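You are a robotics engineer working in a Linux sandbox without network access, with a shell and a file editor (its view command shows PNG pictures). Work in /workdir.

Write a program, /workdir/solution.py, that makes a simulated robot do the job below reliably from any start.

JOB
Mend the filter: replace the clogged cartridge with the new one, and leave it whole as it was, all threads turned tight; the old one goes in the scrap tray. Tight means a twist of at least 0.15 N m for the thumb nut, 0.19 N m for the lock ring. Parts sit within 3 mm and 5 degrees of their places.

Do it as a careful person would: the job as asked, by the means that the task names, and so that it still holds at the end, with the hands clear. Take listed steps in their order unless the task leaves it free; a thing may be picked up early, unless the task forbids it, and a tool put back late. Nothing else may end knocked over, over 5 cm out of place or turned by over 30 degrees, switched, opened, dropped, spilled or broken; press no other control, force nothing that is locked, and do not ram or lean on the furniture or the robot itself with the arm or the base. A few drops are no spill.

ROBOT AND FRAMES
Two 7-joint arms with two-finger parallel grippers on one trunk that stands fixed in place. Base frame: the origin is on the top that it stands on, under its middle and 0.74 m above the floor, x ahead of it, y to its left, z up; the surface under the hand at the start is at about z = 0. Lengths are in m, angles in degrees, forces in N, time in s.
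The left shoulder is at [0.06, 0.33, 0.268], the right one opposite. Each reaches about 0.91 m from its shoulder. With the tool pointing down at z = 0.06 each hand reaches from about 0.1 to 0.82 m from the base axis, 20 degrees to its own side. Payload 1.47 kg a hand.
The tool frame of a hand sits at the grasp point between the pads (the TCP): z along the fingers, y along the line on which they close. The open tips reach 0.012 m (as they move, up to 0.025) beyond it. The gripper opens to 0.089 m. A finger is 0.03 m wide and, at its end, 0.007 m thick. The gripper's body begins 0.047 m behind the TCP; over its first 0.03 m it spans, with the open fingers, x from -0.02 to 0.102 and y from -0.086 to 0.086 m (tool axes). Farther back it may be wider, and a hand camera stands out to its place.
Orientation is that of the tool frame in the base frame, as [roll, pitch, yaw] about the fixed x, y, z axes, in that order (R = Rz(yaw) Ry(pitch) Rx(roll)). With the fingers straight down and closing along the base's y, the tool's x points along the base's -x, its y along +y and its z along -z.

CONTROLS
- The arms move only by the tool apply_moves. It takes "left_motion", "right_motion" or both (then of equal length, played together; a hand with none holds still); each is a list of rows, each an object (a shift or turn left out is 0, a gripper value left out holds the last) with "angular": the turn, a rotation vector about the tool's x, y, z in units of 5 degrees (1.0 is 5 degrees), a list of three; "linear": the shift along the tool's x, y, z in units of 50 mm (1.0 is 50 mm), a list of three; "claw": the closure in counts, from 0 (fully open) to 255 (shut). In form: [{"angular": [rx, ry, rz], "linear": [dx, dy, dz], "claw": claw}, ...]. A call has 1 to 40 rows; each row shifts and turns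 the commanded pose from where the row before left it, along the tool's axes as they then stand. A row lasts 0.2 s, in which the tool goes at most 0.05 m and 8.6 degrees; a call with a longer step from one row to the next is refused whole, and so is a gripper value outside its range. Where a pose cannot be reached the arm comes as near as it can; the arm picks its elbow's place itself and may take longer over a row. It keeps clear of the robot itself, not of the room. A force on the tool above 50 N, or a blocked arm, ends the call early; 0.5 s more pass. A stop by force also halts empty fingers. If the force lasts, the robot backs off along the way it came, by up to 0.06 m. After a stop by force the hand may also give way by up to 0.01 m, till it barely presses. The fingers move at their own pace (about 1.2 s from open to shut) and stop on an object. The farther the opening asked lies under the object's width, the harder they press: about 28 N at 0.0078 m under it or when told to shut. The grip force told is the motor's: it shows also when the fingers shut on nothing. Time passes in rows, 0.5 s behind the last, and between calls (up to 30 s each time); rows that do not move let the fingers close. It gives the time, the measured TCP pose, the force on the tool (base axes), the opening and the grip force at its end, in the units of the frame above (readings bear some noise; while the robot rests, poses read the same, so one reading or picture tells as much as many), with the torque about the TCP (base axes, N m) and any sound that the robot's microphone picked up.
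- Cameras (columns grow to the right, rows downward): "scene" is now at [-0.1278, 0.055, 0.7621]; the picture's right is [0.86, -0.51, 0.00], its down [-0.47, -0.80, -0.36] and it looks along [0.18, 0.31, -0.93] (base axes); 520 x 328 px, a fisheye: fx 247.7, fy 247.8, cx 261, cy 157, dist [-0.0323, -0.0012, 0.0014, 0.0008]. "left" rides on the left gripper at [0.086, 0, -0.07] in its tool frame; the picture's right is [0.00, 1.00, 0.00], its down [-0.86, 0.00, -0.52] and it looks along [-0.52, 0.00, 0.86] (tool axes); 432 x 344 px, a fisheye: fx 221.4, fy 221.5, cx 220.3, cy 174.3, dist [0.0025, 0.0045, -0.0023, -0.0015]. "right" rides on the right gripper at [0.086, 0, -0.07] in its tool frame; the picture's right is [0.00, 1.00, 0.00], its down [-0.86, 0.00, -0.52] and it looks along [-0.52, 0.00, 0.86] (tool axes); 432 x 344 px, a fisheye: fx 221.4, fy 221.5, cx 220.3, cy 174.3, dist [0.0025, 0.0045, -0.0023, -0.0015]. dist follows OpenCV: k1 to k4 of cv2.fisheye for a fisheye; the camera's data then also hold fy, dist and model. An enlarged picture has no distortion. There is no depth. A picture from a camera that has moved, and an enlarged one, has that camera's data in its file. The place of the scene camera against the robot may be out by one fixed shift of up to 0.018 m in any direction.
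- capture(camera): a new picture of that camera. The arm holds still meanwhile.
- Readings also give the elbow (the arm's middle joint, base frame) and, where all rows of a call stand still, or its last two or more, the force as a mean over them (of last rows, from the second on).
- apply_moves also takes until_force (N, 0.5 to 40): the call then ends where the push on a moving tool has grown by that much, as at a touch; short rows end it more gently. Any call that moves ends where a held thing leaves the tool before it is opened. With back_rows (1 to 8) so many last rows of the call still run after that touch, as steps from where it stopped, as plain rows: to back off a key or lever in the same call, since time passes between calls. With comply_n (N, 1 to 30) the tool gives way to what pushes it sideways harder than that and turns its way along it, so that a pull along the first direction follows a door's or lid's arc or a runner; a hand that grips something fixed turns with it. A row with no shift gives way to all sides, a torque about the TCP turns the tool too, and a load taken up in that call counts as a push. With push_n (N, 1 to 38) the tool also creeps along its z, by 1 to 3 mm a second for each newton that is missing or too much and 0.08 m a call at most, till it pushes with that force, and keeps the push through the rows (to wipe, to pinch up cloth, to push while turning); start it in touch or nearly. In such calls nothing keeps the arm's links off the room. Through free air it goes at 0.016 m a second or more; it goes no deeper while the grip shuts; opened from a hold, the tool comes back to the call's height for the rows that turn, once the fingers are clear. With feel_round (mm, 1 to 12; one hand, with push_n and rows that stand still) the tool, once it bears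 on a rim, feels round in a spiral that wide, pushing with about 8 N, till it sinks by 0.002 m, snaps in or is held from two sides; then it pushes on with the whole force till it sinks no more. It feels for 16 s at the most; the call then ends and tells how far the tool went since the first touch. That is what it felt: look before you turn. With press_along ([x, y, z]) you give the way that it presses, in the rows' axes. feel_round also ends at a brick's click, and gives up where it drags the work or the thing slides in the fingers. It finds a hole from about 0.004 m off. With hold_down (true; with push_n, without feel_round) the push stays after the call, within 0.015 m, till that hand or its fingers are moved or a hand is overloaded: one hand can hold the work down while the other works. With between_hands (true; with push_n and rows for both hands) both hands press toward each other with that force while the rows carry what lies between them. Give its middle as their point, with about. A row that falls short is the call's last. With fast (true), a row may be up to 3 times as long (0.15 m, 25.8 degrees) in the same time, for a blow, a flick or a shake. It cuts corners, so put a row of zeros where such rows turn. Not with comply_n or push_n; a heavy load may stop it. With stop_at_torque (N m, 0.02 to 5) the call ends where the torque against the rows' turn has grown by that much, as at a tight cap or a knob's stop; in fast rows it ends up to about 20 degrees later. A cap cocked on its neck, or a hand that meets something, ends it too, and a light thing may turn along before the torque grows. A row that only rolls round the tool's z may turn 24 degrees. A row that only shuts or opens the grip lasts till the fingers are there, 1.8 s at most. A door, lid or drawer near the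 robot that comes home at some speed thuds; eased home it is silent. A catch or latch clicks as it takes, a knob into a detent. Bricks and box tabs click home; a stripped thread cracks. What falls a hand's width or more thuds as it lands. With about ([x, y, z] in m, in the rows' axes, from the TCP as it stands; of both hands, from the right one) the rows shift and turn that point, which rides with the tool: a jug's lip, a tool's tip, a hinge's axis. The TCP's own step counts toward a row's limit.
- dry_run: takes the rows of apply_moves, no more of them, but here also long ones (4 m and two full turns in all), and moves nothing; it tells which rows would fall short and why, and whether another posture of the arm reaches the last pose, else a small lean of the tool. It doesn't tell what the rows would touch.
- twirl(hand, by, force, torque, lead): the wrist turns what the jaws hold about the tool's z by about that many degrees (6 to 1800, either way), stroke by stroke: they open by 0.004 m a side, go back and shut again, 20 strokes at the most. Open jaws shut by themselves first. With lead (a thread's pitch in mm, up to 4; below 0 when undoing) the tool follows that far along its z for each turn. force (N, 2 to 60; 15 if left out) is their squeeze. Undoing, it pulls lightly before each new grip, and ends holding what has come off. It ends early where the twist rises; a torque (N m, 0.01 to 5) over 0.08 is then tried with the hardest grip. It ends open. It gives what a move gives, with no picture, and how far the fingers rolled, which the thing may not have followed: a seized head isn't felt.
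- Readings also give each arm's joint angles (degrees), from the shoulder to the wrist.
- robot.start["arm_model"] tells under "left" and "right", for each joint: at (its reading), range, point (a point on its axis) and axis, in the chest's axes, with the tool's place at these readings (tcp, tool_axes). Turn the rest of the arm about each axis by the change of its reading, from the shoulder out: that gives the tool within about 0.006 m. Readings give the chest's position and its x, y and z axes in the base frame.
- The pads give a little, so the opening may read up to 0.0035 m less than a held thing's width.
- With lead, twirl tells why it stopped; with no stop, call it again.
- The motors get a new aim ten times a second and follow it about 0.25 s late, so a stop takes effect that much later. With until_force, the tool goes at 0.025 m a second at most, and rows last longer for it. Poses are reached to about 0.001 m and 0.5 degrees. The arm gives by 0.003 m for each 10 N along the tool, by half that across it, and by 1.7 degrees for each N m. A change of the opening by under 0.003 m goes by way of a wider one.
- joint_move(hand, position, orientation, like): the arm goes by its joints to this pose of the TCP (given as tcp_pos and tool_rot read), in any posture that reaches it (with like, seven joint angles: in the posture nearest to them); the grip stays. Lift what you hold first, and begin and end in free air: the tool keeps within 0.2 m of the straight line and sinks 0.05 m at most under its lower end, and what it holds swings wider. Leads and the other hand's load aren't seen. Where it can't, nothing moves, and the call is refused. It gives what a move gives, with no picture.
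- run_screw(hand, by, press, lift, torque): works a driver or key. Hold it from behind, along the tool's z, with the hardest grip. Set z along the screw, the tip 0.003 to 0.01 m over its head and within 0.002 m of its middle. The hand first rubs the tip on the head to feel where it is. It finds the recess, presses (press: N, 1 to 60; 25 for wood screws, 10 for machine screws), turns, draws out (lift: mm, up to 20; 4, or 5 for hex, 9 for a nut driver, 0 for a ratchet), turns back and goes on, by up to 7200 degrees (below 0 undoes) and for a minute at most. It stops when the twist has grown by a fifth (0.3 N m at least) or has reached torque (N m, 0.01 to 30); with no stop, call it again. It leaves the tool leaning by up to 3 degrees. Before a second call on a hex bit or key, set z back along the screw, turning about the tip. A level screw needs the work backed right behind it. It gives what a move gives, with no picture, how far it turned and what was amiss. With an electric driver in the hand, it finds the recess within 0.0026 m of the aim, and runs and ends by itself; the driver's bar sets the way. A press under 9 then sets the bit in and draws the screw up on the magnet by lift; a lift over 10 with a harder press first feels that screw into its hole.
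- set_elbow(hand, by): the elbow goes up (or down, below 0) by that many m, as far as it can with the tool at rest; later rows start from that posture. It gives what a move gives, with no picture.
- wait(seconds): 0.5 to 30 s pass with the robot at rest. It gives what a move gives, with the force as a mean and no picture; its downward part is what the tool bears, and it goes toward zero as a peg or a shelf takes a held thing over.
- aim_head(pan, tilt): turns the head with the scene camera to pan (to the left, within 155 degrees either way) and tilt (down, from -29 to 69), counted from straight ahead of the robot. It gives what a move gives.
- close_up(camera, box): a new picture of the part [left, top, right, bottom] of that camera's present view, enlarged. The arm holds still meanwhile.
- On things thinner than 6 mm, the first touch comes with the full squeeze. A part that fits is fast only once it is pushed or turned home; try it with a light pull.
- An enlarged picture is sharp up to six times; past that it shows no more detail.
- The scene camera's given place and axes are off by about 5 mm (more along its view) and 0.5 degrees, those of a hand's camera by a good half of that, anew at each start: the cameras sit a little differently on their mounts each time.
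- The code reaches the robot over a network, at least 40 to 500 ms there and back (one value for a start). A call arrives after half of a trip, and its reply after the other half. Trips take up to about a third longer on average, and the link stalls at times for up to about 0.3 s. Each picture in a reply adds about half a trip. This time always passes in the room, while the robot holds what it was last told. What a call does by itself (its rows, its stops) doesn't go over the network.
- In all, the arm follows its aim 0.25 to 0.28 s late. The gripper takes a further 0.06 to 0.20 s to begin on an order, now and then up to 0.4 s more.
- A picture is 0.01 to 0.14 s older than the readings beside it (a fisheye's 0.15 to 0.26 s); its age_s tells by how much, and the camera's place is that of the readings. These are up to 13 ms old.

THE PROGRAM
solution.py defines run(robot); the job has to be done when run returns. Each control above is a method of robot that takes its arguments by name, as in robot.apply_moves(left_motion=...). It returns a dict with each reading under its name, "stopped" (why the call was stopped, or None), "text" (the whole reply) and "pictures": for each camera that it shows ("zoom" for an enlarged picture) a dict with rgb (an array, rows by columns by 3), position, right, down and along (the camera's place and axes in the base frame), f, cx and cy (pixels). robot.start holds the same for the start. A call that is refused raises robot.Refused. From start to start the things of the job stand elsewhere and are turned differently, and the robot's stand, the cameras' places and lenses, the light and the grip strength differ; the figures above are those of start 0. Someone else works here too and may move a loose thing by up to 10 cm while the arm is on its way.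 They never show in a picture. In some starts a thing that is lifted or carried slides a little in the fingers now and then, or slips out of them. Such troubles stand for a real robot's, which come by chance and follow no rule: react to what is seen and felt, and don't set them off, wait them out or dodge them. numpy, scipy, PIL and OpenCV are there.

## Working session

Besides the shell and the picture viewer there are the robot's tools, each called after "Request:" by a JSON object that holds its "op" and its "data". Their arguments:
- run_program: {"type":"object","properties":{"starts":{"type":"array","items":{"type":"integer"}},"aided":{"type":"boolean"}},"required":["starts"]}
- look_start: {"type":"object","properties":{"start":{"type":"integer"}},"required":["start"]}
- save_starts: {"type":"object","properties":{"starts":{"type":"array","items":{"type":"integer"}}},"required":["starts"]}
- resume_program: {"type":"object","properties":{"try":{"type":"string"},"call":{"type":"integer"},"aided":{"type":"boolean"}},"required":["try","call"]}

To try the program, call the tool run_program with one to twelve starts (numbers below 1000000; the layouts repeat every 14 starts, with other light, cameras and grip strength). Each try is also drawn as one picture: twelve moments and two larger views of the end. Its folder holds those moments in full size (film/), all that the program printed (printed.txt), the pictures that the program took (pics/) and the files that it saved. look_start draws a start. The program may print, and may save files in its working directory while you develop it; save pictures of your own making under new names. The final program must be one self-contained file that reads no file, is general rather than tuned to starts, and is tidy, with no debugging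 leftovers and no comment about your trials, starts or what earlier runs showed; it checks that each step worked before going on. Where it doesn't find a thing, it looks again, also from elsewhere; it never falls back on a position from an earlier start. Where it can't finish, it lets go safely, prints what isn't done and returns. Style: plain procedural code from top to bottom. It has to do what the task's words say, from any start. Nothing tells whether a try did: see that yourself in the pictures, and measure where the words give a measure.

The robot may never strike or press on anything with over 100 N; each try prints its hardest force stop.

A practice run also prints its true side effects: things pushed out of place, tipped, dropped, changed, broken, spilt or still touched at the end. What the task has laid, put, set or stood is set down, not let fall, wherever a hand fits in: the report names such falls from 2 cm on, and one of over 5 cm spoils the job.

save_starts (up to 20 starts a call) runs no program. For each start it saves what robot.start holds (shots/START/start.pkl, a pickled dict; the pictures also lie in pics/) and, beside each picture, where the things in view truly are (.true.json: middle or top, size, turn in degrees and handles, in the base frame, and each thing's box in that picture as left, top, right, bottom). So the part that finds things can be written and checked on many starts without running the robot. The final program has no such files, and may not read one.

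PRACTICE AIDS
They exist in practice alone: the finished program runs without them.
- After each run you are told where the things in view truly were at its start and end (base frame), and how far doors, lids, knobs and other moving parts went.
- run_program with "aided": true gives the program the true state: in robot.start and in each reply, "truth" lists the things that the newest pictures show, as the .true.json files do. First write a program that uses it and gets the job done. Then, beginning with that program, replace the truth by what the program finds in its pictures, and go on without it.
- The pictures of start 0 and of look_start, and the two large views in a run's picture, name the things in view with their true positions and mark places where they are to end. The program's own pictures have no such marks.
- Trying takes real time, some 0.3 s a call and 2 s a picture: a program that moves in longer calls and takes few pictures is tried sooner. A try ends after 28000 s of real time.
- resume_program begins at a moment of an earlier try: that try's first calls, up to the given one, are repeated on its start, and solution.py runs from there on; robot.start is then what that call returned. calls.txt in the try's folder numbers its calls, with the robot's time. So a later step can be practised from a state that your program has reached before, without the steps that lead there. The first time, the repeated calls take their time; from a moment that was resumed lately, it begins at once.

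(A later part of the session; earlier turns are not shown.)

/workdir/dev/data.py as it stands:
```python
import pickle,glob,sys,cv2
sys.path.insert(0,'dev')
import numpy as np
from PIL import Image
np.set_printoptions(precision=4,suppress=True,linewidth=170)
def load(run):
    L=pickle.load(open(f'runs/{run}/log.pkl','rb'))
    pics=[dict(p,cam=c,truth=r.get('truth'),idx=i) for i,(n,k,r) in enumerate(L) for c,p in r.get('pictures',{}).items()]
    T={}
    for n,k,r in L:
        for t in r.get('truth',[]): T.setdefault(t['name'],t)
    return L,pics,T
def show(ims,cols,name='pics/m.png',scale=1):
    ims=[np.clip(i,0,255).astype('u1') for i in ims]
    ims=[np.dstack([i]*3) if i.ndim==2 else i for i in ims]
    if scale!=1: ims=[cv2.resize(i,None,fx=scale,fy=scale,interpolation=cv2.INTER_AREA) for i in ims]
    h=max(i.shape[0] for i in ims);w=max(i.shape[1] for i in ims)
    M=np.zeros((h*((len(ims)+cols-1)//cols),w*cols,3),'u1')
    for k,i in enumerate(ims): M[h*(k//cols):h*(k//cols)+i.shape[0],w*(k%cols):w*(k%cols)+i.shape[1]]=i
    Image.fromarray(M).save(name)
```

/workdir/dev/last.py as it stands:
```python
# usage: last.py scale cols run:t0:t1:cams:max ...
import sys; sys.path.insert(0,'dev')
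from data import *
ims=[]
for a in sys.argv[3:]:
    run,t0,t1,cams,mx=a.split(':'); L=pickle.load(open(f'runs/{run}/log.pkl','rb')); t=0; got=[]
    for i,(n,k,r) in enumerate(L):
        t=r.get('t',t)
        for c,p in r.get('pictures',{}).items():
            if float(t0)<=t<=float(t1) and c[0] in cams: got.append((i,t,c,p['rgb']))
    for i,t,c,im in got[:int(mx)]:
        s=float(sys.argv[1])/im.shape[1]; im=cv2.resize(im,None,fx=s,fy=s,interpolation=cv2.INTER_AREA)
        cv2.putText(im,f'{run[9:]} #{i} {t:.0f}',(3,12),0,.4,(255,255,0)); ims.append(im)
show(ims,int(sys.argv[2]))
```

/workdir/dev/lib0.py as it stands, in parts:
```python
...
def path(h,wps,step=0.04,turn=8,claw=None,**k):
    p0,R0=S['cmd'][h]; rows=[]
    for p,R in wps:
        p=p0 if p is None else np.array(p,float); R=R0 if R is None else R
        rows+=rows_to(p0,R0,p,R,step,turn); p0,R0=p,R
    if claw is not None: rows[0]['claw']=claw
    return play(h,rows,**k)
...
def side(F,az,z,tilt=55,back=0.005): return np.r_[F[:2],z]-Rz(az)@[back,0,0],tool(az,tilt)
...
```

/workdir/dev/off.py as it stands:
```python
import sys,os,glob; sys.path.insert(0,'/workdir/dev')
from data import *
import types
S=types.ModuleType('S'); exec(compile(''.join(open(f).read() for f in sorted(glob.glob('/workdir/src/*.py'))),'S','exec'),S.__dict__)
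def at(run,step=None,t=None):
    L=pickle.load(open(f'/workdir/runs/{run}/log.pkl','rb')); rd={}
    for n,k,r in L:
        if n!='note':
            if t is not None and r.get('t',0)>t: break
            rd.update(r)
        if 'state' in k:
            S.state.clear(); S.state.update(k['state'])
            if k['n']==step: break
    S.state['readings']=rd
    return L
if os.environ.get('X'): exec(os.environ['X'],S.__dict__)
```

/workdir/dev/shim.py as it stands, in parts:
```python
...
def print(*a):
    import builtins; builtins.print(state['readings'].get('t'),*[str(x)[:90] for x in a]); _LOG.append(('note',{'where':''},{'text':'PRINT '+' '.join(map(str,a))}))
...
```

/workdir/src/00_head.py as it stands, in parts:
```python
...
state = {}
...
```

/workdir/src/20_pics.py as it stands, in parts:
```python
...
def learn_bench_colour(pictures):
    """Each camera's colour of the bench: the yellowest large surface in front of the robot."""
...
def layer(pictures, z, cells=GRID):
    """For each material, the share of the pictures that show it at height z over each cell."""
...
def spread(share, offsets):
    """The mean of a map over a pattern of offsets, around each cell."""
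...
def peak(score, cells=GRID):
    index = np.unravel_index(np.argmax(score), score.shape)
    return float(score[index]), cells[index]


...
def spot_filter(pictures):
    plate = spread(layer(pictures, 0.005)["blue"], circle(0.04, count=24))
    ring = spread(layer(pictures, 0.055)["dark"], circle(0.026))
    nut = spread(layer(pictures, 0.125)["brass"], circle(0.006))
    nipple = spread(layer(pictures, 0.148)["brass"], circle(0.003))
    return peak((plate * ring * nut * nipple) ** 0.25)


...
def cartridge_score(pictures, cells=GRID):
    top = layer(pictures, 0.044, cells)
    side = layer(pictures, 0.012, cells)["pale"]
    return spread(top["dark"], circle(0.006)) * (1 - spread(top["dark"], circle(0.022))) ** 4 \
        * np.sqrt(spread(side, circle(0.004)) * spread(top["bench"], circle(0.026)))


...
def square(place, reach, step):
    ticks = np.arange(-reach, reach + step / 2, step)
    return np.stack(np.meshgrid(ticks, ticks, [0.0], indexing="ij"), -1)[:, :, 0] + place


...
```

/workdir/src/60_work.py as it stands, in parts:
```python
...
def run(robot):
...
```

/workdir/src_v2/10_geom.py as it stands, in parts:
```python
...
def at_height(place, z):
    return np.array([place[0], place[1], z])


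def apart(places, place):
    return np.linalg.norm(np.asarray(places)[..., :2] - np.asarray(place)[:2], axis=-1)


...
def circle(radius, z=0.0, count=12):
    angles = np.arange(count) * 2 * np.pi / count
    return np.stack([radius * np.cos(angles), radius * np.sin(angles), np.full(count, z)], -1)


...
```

```bash
cd /workdir && python dev/trace.py 026_start81 0 60 J | cut -c1-150 | head -40; cat dev/t_survey.py; python - <<'EOF'
import sys,time; sys.path.insert(0,'/workdir/dev')
from off import *
at('026_start81',step=1); st=S.state; print(st['hand'],st['tray'],st['places'],st['bench colour'])
EOF
python dev/last.py 300 5 026_start81:0:60:lrs:15
```

```text
0 0  p335.2,319.0,390.6 y180 F0,1,-1 Tz0.01 w88.8 J54,-46,-29,122,-21,101,-151
1 7 vel/travel/move_joints/move_joints p280.4,300.2,390.7 y140 F0,-0,-0 Tz0.01 w88.8 J7,-47,0,128,0,99,147
2 9 ur/view_from/travel/travel/move_to p280.5,299.5,349.3 y140 F0,0,0 Tz0.02 w88.8 J6,-50,1,136,1,94,147
3 10 survey/tour/view_from/set_opening p280.5,299.5,349.7 y140 F-1,-1,0 Tz0.00 w88.8 J6,-50,1,136,1,94,147
5 12 vel/travel/move_joints/move_joints p280.4,299.3,349.6 y140 F0,-1,0 Tz0.02 w88.8 J6,-50,1,136,1,94,147
6 13 survey/tour/view_from/set_opening p280.5,299.4,349.6 y140 F-0,-1,0 Tz-0.01 w88.8 J6,-50,1,136,1,94,147
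8 17 vel/travel/move_joints/move_joints p280.5,299.5,349.6 y140 F-0,-0,0 Tz0.02 w88.8 J6,-50,1,136,1,94,147
9 18 survey/tour/view_from/set_opening p280.5,299.6,349.6 y140 F0,0,0 Tz0.02 w88.8 J6,-50,1,136,1,94,147
11 20 survey/tour/head_view p280.5,299.6,349.6 y140 F-0,0,-0 Tz-0.01 w88.8 J6,-50,1,136,1,94,147
13 24 vel/travel/move_joints/move_joints p280.5,299.5,349.6 y140 F-0,-0,0 Tz-0.02 w88.8 J6,-50,1,136,1,94,147
14 25 survey/tour/view_from/set_opening p280.5,299.6,349.6 y140 F-0,-1,-0 Tz-0.01 w88.8 J6,-50,1,136,1,94,147
16 27 survey/tour/head_view p280.5,299.6,349.6 y140 F-0,-1,0 Tz-0.03 w88.8 J6,-50,1,136,1,94,147
18 33 vel/travel/move_joints/move_joints p279.7,300.2,349.7 y-110 F0,0,-0 Tz0.03 w88.8 J8,-50,-0,136,0,94,-102
19 34 survey/tour/view_from/set_opening p279.7,300.2,349.8 y-110 F0,0,0 Tz-0.04 w88.8 J8,-50,-0,136,0,94,-102
21 36 vel/travel/move_joints/move_joints p269.9,79.6,349.9 y-170 F0,1,0 Tz-0.03 w88.8 J50,-29,0,124,0,85,-120
22 37 survey/tour/view_from/set_opening p270.0,79.8,350.0 y-170 F0,-0,-0 Tz0.00 w88.8 J50,-29,0,124,0,85,-120
24 40 vel/travel/move_joints/move_joints p270.1,80.0,349.9 y-45 F1,0,-1 Tz0.02 w88.8 J48,-29,1,124,1,85,4
25 41 survey/tour/view_from/set_opening p270.2,80.0,349.9 y-45 F0,0,0 Tz-0.01 w88.8 J48,-29,1,124,1,85,4
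27 43 survey/tour/head_view p270.2,80.0,349.9 y-45 F0,-0,-0 Tz0.01 w88.8 J48,-29,1,124,1,85,4
29 50 vel/travel/move_joints/move_joints p280.2,300.0,350.1 y-110 F0,0,0 Tz-0.03 w88.8 J8,-50,0,136,0,94,-102
     STEP 1 find_axis []
30 53 vel/travel/move_joints/move_joints p279.9,300.2,350.2 y-110 F0,1,0 Tz-0.05 w88.8 J8,-50,0,136,0,94,-102
31 56 vel/travel/move_joints/move_joints p279.9,300.2,350.2 y-110 F-0,-1,-0 Tz0.02 w88.8 J8,-50,0,136,0,94,-102
import sys,time; sys.path.insert(0,'dev')
from data import *
for f in sorted(glob.glob('src/*.py')): exec(open(f).read())
out=[]
for run in sorted(glob.glob('runs/'+sys.argv[1]+'_*')):
    L,P,T=load(run[5:]); P=[dict(p,camera=p['cam']) for p in P if p['cam']!='zoom'][:13]
    t=time.time(); state['bench colour']={}; learn_bench_colour(P)
    s,p=spot_filter(P); o=f"{run[9:]} filt {s:.2f} {((p-T['lock ring']['centre'][:2])*1000).round()}"
    tt=T['scrap tray']; s,p,y=spot_tray(P); o+=f" tray {s:.2f} {((p-tt.get('top',tt.get('centre'))[:2])*1000).round()} {(y-tt['yaw']+90)%180-90}"
    c=cartridge_score(P); s,p=peak(c); s2,p2=peak(c*(np.linalg.norm(GRID-p,axis=-1)>.04)); o+=f" cart {s:.2f} {((p-T['cartridge']['centre'][:2])*1000).round()} 2nd {s2:.2f} {p2.round(2)}"
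    lf=spot_leaflets(P); tt=T['filter leaflet']; y0=tt['yaw']+90
    for s,p,y in lf: o+=f" leaf {s:.2f} {((at_height(p,0)-tt['centre'])@turn_z(y0)*1000)[:2].round()} {wrap(y-y0)}"
    print(o,round(time.time()-t,1))
    g=layer(P,0)['bench']; out.append(np.dstack([g*255,g*255,c*600])[::-1,::-1])
show(out,4,scale=.9)
right [array([0.248, 0.26 ]), 78] {'bowl': array([ 0.168, -0.012,  0.052]), 'thumb nut': array([ 0.168, -0.012,  0.111]), 'baffle disc': array([ 0.168, -0.012,  0.101]), 'old cartridge': array([ 0.168, -0.012,  0.057]), 'new cartridge': array([-0.136, -0.288,  0.   ])} {'scene': array([ 0.1018, -0.2002,  4.3055], dtype=float32), 'right': array([ 0.0657, -0.1841,  4.3192], dtype=float32), 'left': array([ 0.0768, -0.1813,  4.2898], dtype=float32)}
```

View /workdir/pics/m.png

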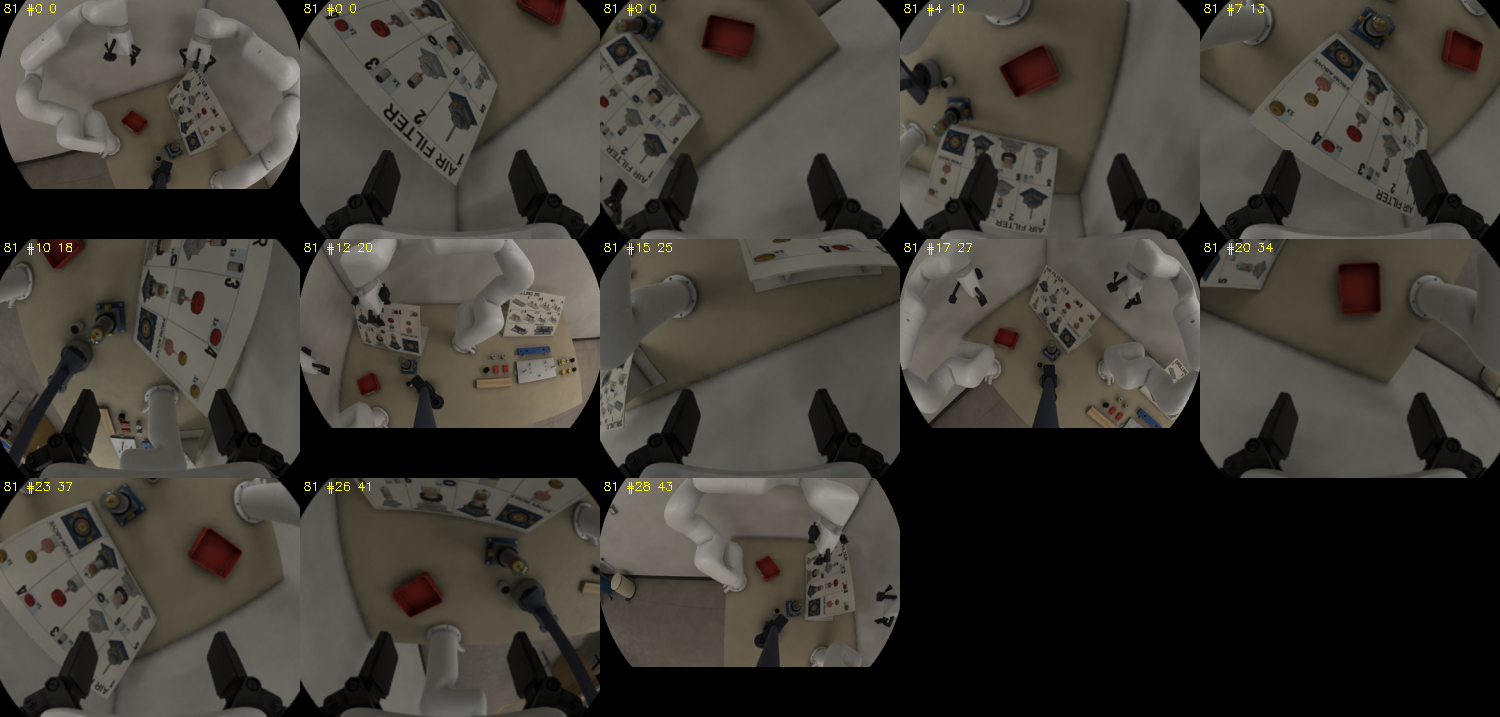

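```bash
cd /workdir && cat > dev/t_spare.py <<'EOF'
import sys,time; sys.path.insert(0,'/workdir/dev')
from off import *
from multiprocessing import Pool
def one(run):
    L,P,T=load(run[5:]); P=[dict(p,camera=p['cam']) for p in P if p['cam']!='zoom'][:13]
    S.state['bench colour']={}; S.learn_bench_colour(P)
    s,f=S.spot_filter(P); o=f"{run[5:]} L{int(run[14:])%14} filt {s:.2f}"
    bench = S.ndimage.uniform_filter(S.layer(P, 0.0)["bench"], 21) > 0.3
    c=S.cartridge_score(P)*bench*(S.apart(S.GRID,f)>.05); near=S.apart(S.GRID,T['cartridge']['centre'])<.03
    s,p=S.peak(c*near); s2,p2=S.peak(c*~near); s3,p3=S.peak(c*~near*(S.apart(S.GRID,f)<.3))
    return o+f" cart {s:.2f} d{S.apart(p,f):.2f} 2nd {s2:.2f} d{S.apart(p2,f):.2f} near {s3:.2f} {p3.round(2)}"
with Pool(2) as P: print('\n'.join(sorted(P.map(one,sys.argv[1:]),key=lambda s:s.split('cart')[1])))
EOF
OMP_NUM_THREADS=1 python dev/t_spare.py runs/02[2-6]_*
```

```text
026_start81 L11 filt 0.30 cart 0.17 d0.10 2nd 0.20 d0.41 near 0.08 [ 0.29 -0.02]
026_start73 L3 filt 0.26 cart 0.24 d0.10 2nd 0.11 d1.10 near 0.06 [0.44 0.24]
023_start31 L3 filt 0.29 cart 0.25 d0.10 2nd 0.11 d0.67 near 0.06 [0.44 0.24]
022_start16 L2 filt 0.26 cart 0.25 d0.15 2nd 0.09 d0.42 near 0.05 [0.45 0.11]
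022_start17 L3 filt 0.28 cart 0.27 d0.10 2nd 0.09 d0.40 near 0.06 [0.44 0.24]
025_start67 L11 filt 0.29 cart 0.31 d0.10 2nd 0.25 d0.43 near 0.06 [ 0.19 -0.11]
023_start28 L0 filt 0.27 cart 0.32 d0.13 2nd 0.09 d1.09 near 0.05 [0.39 0.1 ]
024_start43 L1 filt 0.29 cart 0.33 d0.12 2nd 0.10 d0.67 near 0.08 [0.2  0.45]
022_start15 L1 filt 0.29 cart 0.35 d0.13 2nd 0.13 d0.56 near 0.08 [0.21 0.46]
024_start42 L0 filt 0.26 cart 0.35 d0.14 2nd 0.12 d0.56 near 0.06 [0.4  0.08]
022_start24 L10 filt 0.28 cart 0.37 d0.09 2nd 0.07 d0.48 near 0.05 [ 0.31 -0.14]
023_start39 L11 filt 0.34 cart 0.38 d0.11 2nd 0.21 d0.42 near 0.07 [ 0.29 -0.02]
026_start82 L12 filt 0.29 cart 0.39 d0.21 2nd 0.09 d0.16 near 0.09 [ 0.38 -0.01]
022_start27 L13 filt 0.28 cart 0.40 d0.09 2nd 0.11 d0.66 near 0.04 [0.46 0.03]
025_start66 L10 filt 0.27 cart 0.43 d0.09 2nd 0.09 d0.17 near 0.09 [ 0.36 -0.06]
025_start57 L1 filt 0.26 cart 0.46 d0.13 2nd 0.12 d0.42 near 0.06 [0.38 0.29]
024_start53 L11 filt 0.33 cart 0.47 d0.11 2nd 0.22 d0.42 near 0.07 [ 0.29 -0.02]
026_start72 L2 filt 0.29 cart 0.47 d0.15 2nd 0.10 d0.42 near 0.06 [0.45 0.1 ]
024_start54 L12 filt 0.29 cart 0.47 d0.20 2nd 0.08 d0.16 near 0.08 [ 0.38 -0.02]
025_start59 L3 filt 0.27 cart 0.48 d0.10 2nd 0.09 d0.56 near 0.07 [0.44 0.24]
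022_start22 L8 filt 0.31 cart 0.49 d0.12 2nd 0.10 d0.41 near 0.06 [0.45 0.13]
024_start48 L6 filt 0.28 cart 0.50 d0.11 2nd 0.08 d0.41 near 0.07 [0.38 0.03]
026_start76 L6 filt 0.27 cart 0.51 d0.11 2nd 0.11 d0.83 near 0.08 [0.38 0.02]
024_start45 L3 filt 0.26 cart 0.52 d0.10 2nd 0.11 d0.56 near 0.10 [0.44 0.24]
023_start34 L6 filt 0.34 cart 0.52 d0.11 2nd 0.11 d0.15 near 0.11 [0.38 0.03]
022_start23 L9 filt 0.31 cart 0.54 d0.12 2nd 0.12 d0.66 near 0.06 [0.45 0.04]
025_start62 L6 filt 0.35 cart 0.56 d0.11 2nd 0.10 d0.14 near 0.10 [0.38 0.02]
025_start63 L7 filt 0.25 cart 0.56 d0.12 2nd 0.13 d0.56 near 0.05 [0.45 0.09]
024_start50 L8 filt 0.28 cart 0.57 d0.12 2nd 0.13 d0.65 near 0.07 [0.2  0.38]
022_start19 L5 filt 0.31 cart 0.57 d0.18 2nd 0.11 d0.66 near 0.07 [0.46 0.11]
025_start60 L4 filt 0.29 cart 0.58 d0.11 2nd 0.15 d0.42 near 0.08 [0.4  0.18]
025_start56 L0 filt 0.29 cart 0.58 d0.13 2nd 0.12 d0.55 near 0.08 [0.39 0.07]
023_start35 L7 filt 0.31 cart 0.59 d0.12 2nd 0.12 d0.66 near 0.07 [0.45 0.08]
024_start49 L7 filt 0.34 cart 0.60 d0.13 2nd 0.12 d0.66 near 0.06 [0.19 0.37]
022_start14 L0 filt 0.28 cart 0.60 d0.14 2nd 0.09 d1.11 near 0.06 [0.39 0.06]
023_start36 L8 filt 0.28 cart 0.61 d0.12 2nd 0.11 d0.66 near 0.06 [0.45 0.13]
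026_start70 L0 filt 0.31 cart 0.61 d0.14 2nd 0.11 d1.10 near 0.07 [0.39 0.06]
026_start78 L8 filt 0.26 cart 0.63 d0.12 2nd 0.10 d0.67 near 0.08 [0.45 0.13]
022_start20 L6 filt 0.34 cart 0.65 d0.11 2nd 0.09 d0.15 near 0.09 [0.38 0.03]
026_start77 L7 filt 0.32 cart 0.68 d0.13 2nd 0.11 d0.66 near 0.08 [0.45 0.08]
```

```bash
cd /workdir && python - <<'EOF'
import sys,time; sys.path.insert(0,'/workdir/dev')
from off import *
for run in ['026_start81','026_start73','023_start31','022_start16','025_start67','023_start28','026_start77']:
    L,P,T=load(run); P=[dict(p,camera=p['cam']) for p in P if p['cam']!='zoom'][:13]
    S.state['bench colour']={}; S.learn_bench_colour(P)
    cells=S.square(S.at_height(T['cartridge']['centre'],0),.06,.004)[...,:2]
    top=S.layer(P,.044,cells); side=S.layer(P,.012,cells)
    F=[S.spread(top['dark'],S.circle(.006)),(1-S.spread(top['dark'],S.circle(.022)))**4,S.spread(side['pale'],S.circle(.004))**.5,S.spread(top['bench'],S.circle(.026))**.5]
    i=np.unravel_index(np.argmax(np.prod(F,0)),F[0].shape); print(run,[round(float(f[i]),2) for f in F])
EOF
python dev/trace.py 026_start70 495 600 J "thumb nut" "filter leaflet" | cut -c1-220 | grep -v -E "set_opening" | head -70
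```

```text
026_start81 [0.77, 0.41, 0.59, 0.91]
026_start73 [0.66, 0.59, 0.73, 0.86]
023_start31 [0.64, 0.65, 0.67, 0.9]
022_start16 [0.59, 0.8, 0.55, 0.96]
025_start67 [0.83, 0.77, 0.54, 0.94]
023_start28 [0.65, 0.86, 0.58, 0.97]
026_start77 [0.89, 0.97, 0.8, 0.99]
320 496 lift_clear/move_to_height/move_to p276.6,259.7,181.3 y59 F0,-0,-1 Tz-0.02 w24.9 J-2,-53,19,164,16,68,63 [thumb  [0.277, 0.26, 0.162] y65.0 t1] [filter [0.472, 0.14, 0.133] y-77.0 t0]
321 498 aside/set_on_bench/set_down/travel p327.7,331.5,180.9 y59 F-0,-1,0 Tz0.00 w29.6 J-12,-40,11,159,8,61,52 heard: thud [thumb  [0.326, 0.322, 0.01] y81.0 t29] [filter [0.474, 0.14, 0.133] y-78.0 t0]
     PRINT INJECT thumb nut 4
323 501 avel/travel/move_to_height/move_to p327.3,331.6,241.2 y59 F-1,0,-0 Tz0.01 w15.8 J-12,-43,10,150,7,72,52
     PRINT Trying again: the thumb nut slipped out of the fingers.
325 503 avel/travel/move_to_height/move_to p328.3,332.0,281.0 y59 F0,-1,1 Tz-0.01 w42.3 J-12,-43,9,144,6,79,52
326 505 vel/travel/move_joints/move_joints p327.3,331.7,300.1 y0 F1,-0,1 Tz-0.01 w42.3 J0,-42,-0,141,-0,82,0
     measure thumb nut guess [ 0.324  0.322 -0.   ] -> [0.3268 0.3218 0.    ] axis 1.04 [-0.47 -0.16  0.87] [0.2772 0.2599 0.    ] shift [ 0.0002  0.0002 -0.0038]
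     measure thumb nut guess [ 0.271  0.298 -0.   ] -> [ 0.2699  0.2982 -0.    ] axis 0.76 [ 0. -1.  0.] [0.2772 0.2599 0.    ] shift [ 0.0002  0.0002 -0.0038]
     measure thumb nut guess [ 0.269  0.219 -0.   ] -> [ 0.2752  0.227  -0.    ] axis 0.38 [ 0.44 -0.9   0.  ] [0.2772 0.2599 0.    ] shift [ 0.0002  0.0002 -0.0038]
     PRINT Trying again: the hand has no room for the thumb nut.
332 516 vel/travel/move_joints/move_joints p326.7,321.6,300.0 y-2 F1,-0,0 Tz0.02 w88.8 J1,-42,1,141,0,82,-0
     measure thumb nut guess [ 0.323  0.322 -0.   ] -> [0.3266 0.3219 0.    ] axis 1.04 [-0.47 -0.16  0.87] [0.2772 0.2599 0.    ] shift [ 0.0002  0.0002 -0.0038]
     measure thumb nut guess [ 0.287  0.295 -0.   ] -> [ 0.2771  0.2991 -0.    ] axis 0.74 [ 0.07 -1.    0.  ] [0.2772 0.2599 0.    ] shift [ 0.0002  0.0002 -0.0038]
     measure thumb nut guess [ 0.27   0.221 -0.   ] -> [ 0.2761  0.2229 -0.    ] axis 0.36 [-0.41  0.91  0.  ] [0.2772 0.2599 0.    ] shift [ 0.0002  0.0002 -0.0038]
     PRINT Trying again: the hand has no room for the thumb nut.
338 526 vel/travel/move_joints/move_joints p326.9,321.6,300.1 y-2 F0,-0,1 Tz0.01 w88.8 J1,-42,1,141,0,82,-0
     measure thumb nut guess [ 0.323  0.322 -0.   ] -> [0.3266 0.3219 0.    ] axis 1.04 [-0.47 -0.16  0.87] [0.2772 0.2599 0.    ] shift [ 0.0002  0.0002 -0.0038]
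     measure thumb nut guess [ 0.286  0.3   -0.   ] -> [ 0.277   0.2991 -0.    ] axis 0.76 [ 0.1 -1.   0. ] [0.2772 0.2599 0.    ] shift [ 0.0002  0.0002 -0.0038]
     measure thumb nut guess [ 0.27   0.221 -0.   ] -> [ 0.2781  0.2232 -0.    ] axis 0.37 [-0.41  0.91  0.  ] [0.2772 0.2599 0.    ] shift [ 0.0002  0.0002 -0.0038]
     PRINT Trying again: the hand has no room for the thumb nut.
344 535 vel/travel/move_joints/move_joints p326.9,321.6,300.1 y-2 F0,-1,-0 Tz-0.01 w88.8 J1,-42,1,141,0,82,-0
     measure thumb nut guess [ 0.323  0.322 -0.   ] -> [0.3265 0.3219 0.    ] axis 1.04 [-0.46 -0.19  0.87] [0.2772 0.2599 0.    ] shift [ 0.0002  0.0002 -0.0038]
     measure thumb nut guess [ 0.286  0.3   -0.   ] -> [ 0.277   0.2992 -0.    ] axis 0.75 [ 0.07 -1.    0.  ] [0.2772 0.2599 0.    ] shift [ 0.0002  0.0002 -0.0038]
     measure thumb nut guess [ 0.271  0.221 -0.   ] -> [ 0.275   0.2222 -0.    ] axis 0.37 [-0.38  0.92  0.  ] [0.2772 0.2599 0.    ] shift [ 0.0002  0.0002 -0.0038]
351 546 vel/travel/move_joints/move_joints p326.2,322.1,300.1 y22 F-1,0,1 Tz-0.01 w44.8 J0,-43,1,141,1,82,23
352 556 ake/approach/travel/travel/move_to p326.0,320.5,75.2 y23 F-1,-0,0 Tz0.01 w44.8 J0,-24,2,169,2,35,24
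     measure thumb nut guess [0.3265 0.3219 0.    ] -> [0.3277 0.3222 0.    ] axis 0.95 [-0.46 -0.19  0.87] [0.2772 0.2599 0.    ] shift [ 0.0002  0.0002 -0.0038]
356 562 set_aside/take/move_to p320.2,319.0,29.5 y23 F0,-0,1 Tz0.02 w44.8 J0,-13,2,171,2,22,24 STOP row 10: touch [thumb  [0.329, 0.323, 0.009] y78.0 t14] [filter [0.476, 0.139, 0.133] y-78.0 t0]
     PRINT Trying again: stopped while reaching for the thumb nut: stopped in row 10 (left hand): the force on the tool changed by as much as was asked; the commanded pose now lies on the row's line, as fa
358 565 avel/travel/move_to_height/move_to p320.1,319.4,170.7 y23 F0,0,0 Tz-0.03 w44.8 J0,-40,2,161,2,59,24
359 566 vel/travel/move_joints/move_joints p328.0,322.6,170.0 y23 F0,-0,1 Tz0.00 w44.8 J1,-38,0,160,0,58,24
360 571 ake/approach/travel/travel/move_to p326.9,322.8,74.7 y23 F-1,0,1 Tz0.02 w44.8 J1,-24,0,168,0,35,24
     measure thumb nut guess [0.3277 0.3222 0.    ] -> [0.3265 0.3217 0.    ] axis 0.78 [0. 0. 1.] [0.2772 0.2599 0.    ] shift [ 0.0002  0.0002 -0.0038]
365 580 avel/travel/move_to_height/move_to p326.6,321.9,169.8 y23 F0,0,-1 Tz-0.01 w44.8 J1,-39,1,160,0,58,24
366 582 vel/travel/move_joints/move_joints p322.9,325.6,169.9 y128 F0,0,1 Tz0.05 w44.8 J-20,-51,5,171,33,56,93
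367 586 ake/approach/travel/travel/move_to p323.9,325.3,64.1 y128 F-0,0,-0 Tz-0.02 w44.8 J-11,-27,5,176,56,28,72
     measure thumb nut guess [0.3265 0.3217 0.    ] -> [0.3278 0.3205 0.    ] axis 0.66 [0. 0. 1.] [0.2772 0.2599 0.    ] shift [ 0.0002  0.0002 -0.0038]
371 592 set_aside/take/move_to p321.8,328.0,30.0 y128 F-1,-1,1 Tz0.01 w44.8 J-5,-14,1,173,73,22,54 [thumb  [0.33, 0.323, 0.008] y77.0 t0] [filter [0.482, 0.138, 0.133] y-80.0 t0]
373 595 /lift_clear/move_to_height/move_to p321.7,329.1,60.3 y128 F0,-0,-2 Tz0.02 w24.8 J-14,-25,7,176,58,29,68 [thumb  [0.327, 0.322, 0.037] y75.0 t0]
374 598 avel/travel/move_to_height/move_to p321.3,328.5,210.8 y128 F-0,0,-1 Tz-0.01 w24.8 J-27,-55,7,165,33,66,93 [thumb  [0.327, 0.321, 0.188] y75.0 t0]
```

```bash
cd /workdir && python dev/trace.py 026_start73 465 612 "thumb nut" | cut -c1-200 | grep -v -E "set_opening|axis 0\.[0-4]" | grep -E "thumb|STOP" | head -30; echo; python dev/trace.py 026_start78 515 1020 "baffle disc" | cut -c1-170 | grep -v -E "axis 0\.[0-4]" | grep -E "baffle|STOP" | head -60;
```

```text
288 467 aside/set_on_bench/set_down/travel p265.3,201.7,181.0 y60 F0,-1,-0 Tz0.01 w29.6 heard: thud [thumb  [0.146, -0.311, 0.013] y-88.0 t92]
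     PRINT INJECT thumb nut 4
290 470 vel/travel/move_joints/move_joints p252.2,131.7,181.0 y-31 F-0,0,-1 Tz0.02 w15.5 heard: thud, thud, thud [thumb  [0.09, -1.497, -0.727] y-92.0 t90]
     PRINT Trying again: the thumb nut slipped out of the fingers.
292 473 avel/travel/move_to_height/move_to p251.5,131.9,281.3 y-31 F-0,-0,-0 Tz0.02 w42.3 [thumb  [0.074, -1.911, -0.727] y-92.0 t90]
293 474 vel/travel/move_joints/move_joints p252.6,131.4,300.1 y-46 F0,-0,0 Tz0.02 w42.3 [thumb  [0.071, -2.002, -0.727] y88.0 t90]
295 475 ake/approach/search/view_from/look [thumb  [0.069, -2.06, -0.727] y-92.0 t90]
     measure thumb nut guess [ 0.289  0.222 -0.   ] -> [ 0.2926  0.222  -0.    ] axis 0.63 [ 0. -1.  0.] [0.2767 0.2598 0.    ] shift [-0.002  -0.0024 -0.    ]
     measure thumb nut guess [ 0.263  0.221 -0.   ] -> [ 0.273   0.2218 -0.    ] axis 0.59 [0.03 1.   0.  ] [0.2767 0.2598 0.    ] shift [-0.002  -0.0024 -0.    ]
     measure thumb nut guess [ 0.49   0.095 -0.   ] -> [ 0.4838  0.0995 -0.    ] axis 0.56 [0.2  0.98 0.  ] [0.2767 0.2598 0.    ] shift [-0.002  -0.0024 -0.    ]
     measure thumb nut guess [ 0.281  0.223 -0.   ] -> [ 0.2822  0.2299 -0.    ] axis 0.67 [-0.1 -1.   0. ] [0.2767 0.2598 0.    ] shift [-0.002  -0.0024 -0.    ]
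     measure thumb nut guess [ 0.281  0.3   -0.   ] -> [ 0.2716  0.2984 -0.    ] axis 0.69 [ 0.03 -1.    0.  ] [0.2767 0.2598 0.    ] shift [-0.002  -0.0024 -0.    ]
     measure thumb nut guess [ 0.276  0.223 -0.   ] -> [ 0.2744  0.2269 -0.    ] axis 0.59 [ 0.03 -1.    0.  ] [0.2767 0.2598 0.    ] shift [-0.002  -0.0024 -0.    ]
     measure thumb nut guess [0.285 0.227 0.   ] -> [ 0.2834  0.232  -0.    ] axis 0.67 [-0.1 -1.   0. ] [0.2767 0.2598 0.    ] shift [-0.002  -0.0024 -0.    ]
     measure thumb nut guess [ 0.275  0.223 -0.   ] -> [ 0.2774  0.2292 -0.    ] axis 0.65 [-0.07 -1.    0.  ] [0.2767 0.2598 0.    ] shift [-0.002  -0.0024 -0.    ]
     measure thumb nut guess [ 0.275  0.297 -0.   ] -> [ 0.2755  0.291  -0.    ] axis 0.60 [0. 1. 0.] [0.2767 0.2598 0.    ] shift [-0.002  -0.0024 -0.    ]
342 573 ake/approach/travel/travel/move_to p483.5,96.7,114.7 y-101 F-0,-1,0 Tz-0.02 w44.9 STOP row 9: touch
346 583 ake/approach/travel/travel/move_to p482.7,97.1,106.8 y-101 F0,0,0 Tz0.01 w44.9 STOP row 7: touch
350 598 ake/approach/travel/travel/move_to p483.7,96.4,92.6 y79 F-0,-0,1 Tz0.01 w44.9 STOP row 7: touch
354 610 ake/approach/travel/travel/move_to p483.2,95.6,83.7 y79 F0,-1,-0 Tz-0.02 w44.9 STOP row 8: touch
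     PRINT Trying again: the hand has no room for the thumb nut.

260 515 set_on_bench/set_down/travel p282.1,54.6,179.2 y-44 F0,1,-0 Tz0.03 w36.7 [baffle [0.525, -0.203, 0.016] y-27.0 t90]
261 517 _bench/set_down/travel/set_opening p282.1,54.7,179.1 y-44 F0,1,0 Tz0.01 w22.7 [baffle [0.689, -0.339, 0.016] y105.0 t90]
     PRINT INJECT baffle disc 5
262 518 vel/travel/move_joints/move_joints p288.5,-21.2,178.6 y-59 F0,0,0 Tz0.08 w22.7 [baffle [0.691, -0.347, 0.016] y105.0 t90]
     PRINT Trying again: the baffle disc slipped out of the fingers.
     measure baffle disc guess [ 0.244 -0.363  0.   ] -> [ 0.245 -0.359  0.   ] axis 0.50 [1. 0. 0.] [0.2771 0.1101 0.    ] shift [ 0.0016  0.0025 -0.0005]
     measure baffle disc guess [0.311 0.418 0.   ] -> [0.3048 0.4195 0.    ] axis 0.50 [0.99 0.13 0.  ] [0.2771 0.1101 0.    ] shift [ 0.0016  0.0025 -0.0005]
     measure baffle disc guess [0.227 0.35  0.004] -> [0.2241 0.3471 0.004 ] axis 0.76 [1.  0.1 0. ] [0.2771 0.1101 0.    ] shift [ 0.0016  0.0025 -0.0005]
     measure baffle disc guess [0.228 0.327 0.   ] -> [0.2255 0.3304 0.    ] axis 0.68 [1.  0.1 0. ] [0.2771 0.1101 0.    ] shift [ 0.0016  0.0025 -0.0005]
     measure baffle disc guess [0.319 0.331 0.   ] -> [0.318  0.3364 0.    ] axis 0.50 [-0.97  0.23  0.  ] [0.2771 0.1101 0.    ] shift [ 0.0016  0.0025 -0.0005]
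     measure baffle disc guess [0.2241 0.3471 0.004 ] -> [0.2161 0.3381 0.004 ] axis 0.52 [-0.99 -0.13  0.  ] [0.2771 0.1101 0.    ] shift [ 0.0016  0.0025 -0.0005]
     measure baffle disc guess [0.262 0.438 0.004] -> [0.2712 0.4351 0.004 ] axis 0.58 [-0.07  1.    0.  ] [0.2771 0.1101 0.    ] shift [ 0.0016  0.0025 -0.0005]
     measure baffle disc guess [0.304 0.406 0.004] -> [0.3055 0.4155 0.004 ] axis 0.50 [0.99 0.13 0.  ] [0.2771 0.1101 0.    ] shift [ 0.0016  0.0025 -0.0005]
     measure baffle disc guess [0.312 0.359 0.004] -> [0.3108 0.3506 0.004 ] axis 0.50 [-1.  -0.1  0. ] [0.2771 0.1101 0.    ] shift [ 0.0016  0.0025 -0.0005]
     measure baffle disc guess [0.23  0.351 0.004] -> [0.2242 0.3469 0.004 ] axis 0.77 [-1.  -0.1  0. ] [0.2771 0.1101 0.    ] shift [ 0.0016  0.0025 -0.0005]
     measure baffle disc guess [0.224 0.327 0.   ] -> [0.2254 0.3315 0.    ] axis 0.70 [1.  0.1 0. ] [0.2771 0.1101 0.    ] shift [ 0.0016  0.0025 -0.0005]
     measure baffle disc guess [0.319 0.334 0.   ] -> [0.3159 0.3301 0.    ] axis 0.51 [ 0.97 -0.23  0.  ] [0.2771 0.1101 0.    ] shift [ 0.0016  0.0025 -0.0005]
     PRINT Trying again: the fingers did not get hold of the baffle disc.
     measure baffle disc guess [0.287 0.438 0.004] -> [0.2894 0.4375 0.004 ] axis 0.61 [ 0.1 -1.   0. ] [0.2771 0.1101 0.    ] shift [ 0.0016  0.0025 -0.0005]
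     measure baffle disc guess [0.226 0.419 0.004] -> [0.2254 0.4271 0.004 ] axis 0.50 [-0.98 -0.2   0.  ] [0.2771 0.1101 0.    ] shift [ 0.0016  0.0025 -0.0005]
     measure baffle disc guess [0.308 0.407 0.004] -> [0.311  0.4118 0.004 ] axis 0.53 [0.99 0.13 0.  ] [0.2771 0.1101 0.    ] shift [ 0.0016  0.0025 -0.0005]
     measure baffle disc guess [0.312 0.371 0.004] -> [0.3147 0.3752 0.004 ] axis 0.53 [-0.99 -0.13  0.  ] [0.2771 0.1101 0.    ] shift [ 0.0016  0.0025 -0.0005]
     measure baffle disc guess [0.307 0.435 0.004] -> [0.3088 0.4362 0.004 ] axis 0.55 [-0.99 -0.13  0.  ] [0.2771 0.1101 0.    ] shift [ 0.0016  0.0025 -0.0005]
     measure baffle disc guess [0.233 0.353 0.004] -> [0.2311 0.3476 0.004 ] axis 0.71 [-1.  -0.1  0. ] [0.2771 0.1101 0.    ] shift [ 0.0016  0.0025 -0.0005]
     measure baffle disc guess [0.235 0.331 0.004] -> [0.2316 0.3406 0.004 ] axis 0.68 [-1.   -0.07  0.  ] [0.2771 0.1101 0.    ] shift [ 0.0016  0.0025 -0.0005]
     measure baffle disc guess [0.287 0.438 0.004] -> [0.2894 0.4372 0.004 ] axis 0.64 [-0.1  1.   0. ] [0.2771 0.1101 0.    ] shift [ 0.0016  0.0025 -0.0005]
     measure baffle disc guess [0.319 0.389 0.   ] -> [0.3125 0.396  0.    ] axis 0.53 [0.99 0.13 0.  ] [0.2771 0.1101 0.    ] shift [ 0.0016  0.0025 -0.0005]
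     measure baffle disc guess [0.313 0.358 0.   ] -> [0.3164 0.3552 0.    ] axis 0.58 [-1.  -0.1  0. ] [0.2771 0.1101 0.    ] shift [ 0.0016  0.0025 -0.0005]
     measure baffle disc guess [0.307 0.432 0.004] -> [0.3093 0.4305 0.004 ] axis 0.53 [0.99 0.13 0.  ] [0.2771 0.1101 0.    ] shift [ 0.0016  0.0025 -0.0005]
     measure baffle disc guess [0.235 0.353 0.004] -> [0.2312 0.3479 0.004 ] axis 0.71 [1.  0.1 0. ] [0.2771 0.1101 0.    ] shift [ 0.0016  0.0025 -0.0005]
     measure baffle disc guess [0.236 0.331 0.004] -> [0.2321 0.3375 0.004 ] axis 0.66 [-1.   -0.07  0.  ] [0.2771 0.1101 0.    ] shift [ 0.0016  0.0025 -0.0005]
     PRINT Trying again: the fingers did not get hold of the baffle disc.
     measure baffle disc guess [0.2312 0.3479 0.004 ] -> [0.2422 0.3558 0.004 ] axis 0.73 [-0.99 -0.11  0.  ] [0.2771 0.1101 0.    ] shift [ 0.0016  0.0025 -0.0005]
     PRINT Trying again: the fingers did not get hold of the baffle disc.
     measure baffle disc guess [0.2422 0.3558 0.004 ] -> [0.2352 0.345  0.004 ] axis 0.52 [-0.71  0.03  0.71] [0.2771 0.1101 0.    ] shift [ 0.0016  0.0025 -0.0005]
     measure baffle disc guess [0.328 0.425 0.   ] -> [0.3285 0.4309 0.    ] axis 0.53 [-1.  -0.1  0. ] [0.2771 0.1101 0.    ] shift [ 0.0016  0.0025 -0.0005]
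     measure baffle disc guess [0.337 0.354 0.   ] -> [0.3362 0.3542 0.    ] axis 0.53 [-1.  -0.1  0. ] [0.2771 0.1101 0.    ] shift [ 0.0016  0.0025 -0.0005]
     measure baffle disc guess [0.244 0.374 0.004] -> [0.2431 0.3799 0.004 ] axis 0.64 [-1.   -0.07  0.  ] [0.2771 0.1101 0.    ] shift [ 0.0016  0.0025 -0.0005]
     measure baffle disc guess [0.241 0.397 0.004] -> [0.2424 0.3879 0.004 ] axis 0.64 [1.   0.07 0.  ] [0.2771 0.1101 0.    ] shift [ 0.0016  0.0025 -0.0005]
     measure baffle disc guess [0.259 0.439 0.004] -> [0.256  0.4346 0.004 ] axis 0.66 [-0.1  1.   0. ] [0.2771 0.1101 0.    ] shift [ 0.0016  0.0025 -0.0005]
     measure baffle disc guess [0.247 0.394 0.004] -> [0.2456 0.3861 0.004 ] axis 0.68 [0.99 0.13 0.  ] [0.2771 0.1101 0.    ] shift [ 0.0016  0.0025 -0.0005]
     measure baffle disc guess [0.25  0.371 0.004] -> [0.2462 0.3797 0.004 ] axis 0.68 [0.99 0.13 0.  ] [0.2771 0.1101 0.    ] shift [ 0.0016  0.0025 -0.0005]
     measure baffle disc guess [0.251 0.336 0.004] -> [0.2509 0.3364 0.004 ] axis 0.69 [0.99 0.13 0.  ] [0.2771 0.1101 0.    ] shift [ 0.0016  0.0025 -0.0005]
     measure baffle disc guess [0.329 0.411 0.   ] -> [0.3305 0.4165 0.    ] axis 0.63 [1.   0.07 0.  ] [0.2771 0.1101 0.    ] shift [ 0.0016  0.0025 -0.0005]
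     measure baffle disc guess [0.333 0.361 0.   ] -> [0.3364 0.3579 0.    ] axis 0.78 [1.  0.1 0. ] [0.2771 0.1101 0.    ] shift [ 0.0016  0.0025 -0.0005]
     measure baffle disc guess [0.326 0.439 0.   ] -> [0.3282 0.437  0.    ] axis 0.62 [1.   0.07 0.  ] [0.2771 0.1101 0.    ] shift [ 0.0016  0.0025 -0.0005]
     measure baffle disc guess [0.255 0.353 0.004] -> [0.2511 0.3459 0.004 ] axis 0.59 [1.   0.03 0.  ] [0.2771 0.1101 0.    ] shift [ 0.0016  0.0025 -0.0005]
     measure baffle disc guess [0.255 0.331 0.004] -> [0.2514 0.3384 0.004 ] axis 0.58 [1.   0.03 0.  ] [0.2771 0.1101 0.    ] shift [ 0.0016  0.0025 -0.0005]
     measure baffle disc guess [0.348 0.338 0.   ] -> [0.3418 0.3312 0.    ] axis 0.54 [-0.96  0.29  0.  ] [0.2771 0.1101 0.    ] shift [ 0.0016  0.0025 -0.0005]
     measure baffle disc guess [0.3364 0.3579 0.    ] -> [ 0.3432  0.3533 -0.    ] axis 0.72 [ 0.86  0.08 -0.5 ] [0.2771 0.1101 0.    ] shift [ 0.0016  0.0025 -0.0005]
     measure baffle disc guess [ 0.3432  0.3533 -0.    ] -> [ 0.3442  0.3621 -0.    ] axis 0.73 [ 0.86  0.08 -0.5 ] [0.2771 0.1101 0.    ] shift [ 0.0016  0.0025 -0.0005]
478 1016 take/move_to p343.9,358.1,57.7 y6 F0,0,1 Tz0.00 w52.2 STOP row 7: touch
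     PRINT Trying again: stopped while reaching for the baffle disc: stopped in row 7 (left hand): the force on the tool changed by as much as was asked; the commanded po
     PRINT Trying again: the hand has no room for the baffle disc.
```

```bash
cd /workdir && python dev/trace.py 026_start72 1040 1115 "filter bowl" | cut -c1-170 | grep -E "filter|clear|STOP|measure"; python dev/last.py 280 5 026_start72:1090:1115:l:3 026_start73:555:566:lz:3 026_start78:670:685:lz:2 026_start78:870:900:z:2
```

```text
523 1041 slip_on/travel p246.9,128.9,238.3 y-61 F0,0,-1 Tz0.01 w45.9 heard: thud [filter [0.157, 0.048, 0.024] y-49.0 t95]
524 1043 slip_on/travel/set_opening p246.8,128.8,238.3 y-61 F1,0,-0 Tz-0.04 w33.0 [filter [0.154, 0.052, 0.024] y-49.0 t95]
     measure bowl guess [0.147 0.045 0.   ] -> [0.1528 0.0512 0.    ] axis 0.80 [-0.76 -0.64 -0.1 ] [0.2764 0.1596 0.    ] shift [-0.0039  0.0003  0.0018]
     measure bowl guess [0.167 0.061 0.   ] -> [0.1531 0.0513 0.    ] axis 0.87 [-0.76 -0.65 -0.1 ] [0.2764 0.1596 0.    ] shift [-0.0039  0.0003  0.0018]
     measure bowl guess [0.053 0.016 0.   ] -> [0.0382 0.0025 0.    ] axis 0.47 [ 0.19  0.98 -0.1 ] [0.2764 0.1596 0.    ] shift [-0.0039  0.0003  0.0018]
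     measure bowl guess [0.1531 0.0513 0.    ] -> [0.1531 0.0516 0.    ] axis 0.72 [-0.75 -0.65 -0.1 ] [0.2764 0.1596 0.    ] shift [-0.0039  0.0003  0.0018]
541 1087 fetch/take/set_opening p139.2,40.3,37.6 y41 F-1,2,0 Tz0.02 w41.5 [filter [0.154, 0.053, 0.024] y-49.0 t95]
542 1089 /lift_clear/move_to_height/move_to p139.5,40.6,67.9 y41 F-1,-0,-1 Tz0.03 w41.5 [filter [0.154, 0.053, 0.054] y-49.0 t95]
543 1091 avel/travel/move_to_height/move_to p139.0,39.5,129.9 y41 F1,-0,-0 Tz0.01 w41.5 [filter [0.154, 0.052, 0.116] y-49.0 t95]
544 1093 vel/travel/move_joints/move_joints p222.6,24.1,129.4 y41 F0,-1,-2 Tz0.01 w41.5 [filter [0.237, 0.037, 0.116] y-49.0 t95]
545 1094 nch/set_down/travel/travel/move_to p222.1,24.7,102.3 y41 F-0,1,0 Tz0.02 w41.5 [filter [0.237, 0.037, 0.088] y-49.0 t95]
     clear bench 0.00 [-0.06  0.17 -1.54]
547 1097 avel/travel/move_to_height/move_to p222.2,24.7,129.9 y41 F-1,1,-1 Tz-0.02 w41.5 [filter [0.237, 0.037, 0.116] y-49.0 t95]
548 1100 vel/travel/move_joints/move_joints p369.2,59.1,129.8 y71 F0,0,-1 Tz0.01 w41.5 [filter [0.376, 0.077, 0.116] y-19.0 t95]
549 1102 nch/set_down/travel/travel/move_to p371.2,58.7,103.0 y71 F-0,0,-1 Tz-0.01 w41.5 [filter [0.377, 0.077, 0.089] y-19.0 t96]
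     clear bench 0.00 [-0.08  0.15 -1.55]
551 1105 avel/travel/move_to_height/move_to p371.2,58.5,130.2 y71 F0,-1,-1 Tz0.01 w41.5 [filter [0.378, 0.077, 0.116] y-19.0 t96]
552 1111 vel/travel/move_joints/move_joints p193.1,70.3,129.9 y161 F-1,0,-1 Tz-0.02 w41.5 [filter [0.175, 0.077, 0.116] y72.0 t96]
553 1113 nch/set_down/travel/travel/move_to p193.1,69.8,102.9 y161 F0,0,-1 Tz0.01 w41.5 [filter [0.175, 0.076, 0.089] y71.0 t95]
     clear bench 0.00 [-0.07  0.16 -1.43]
```

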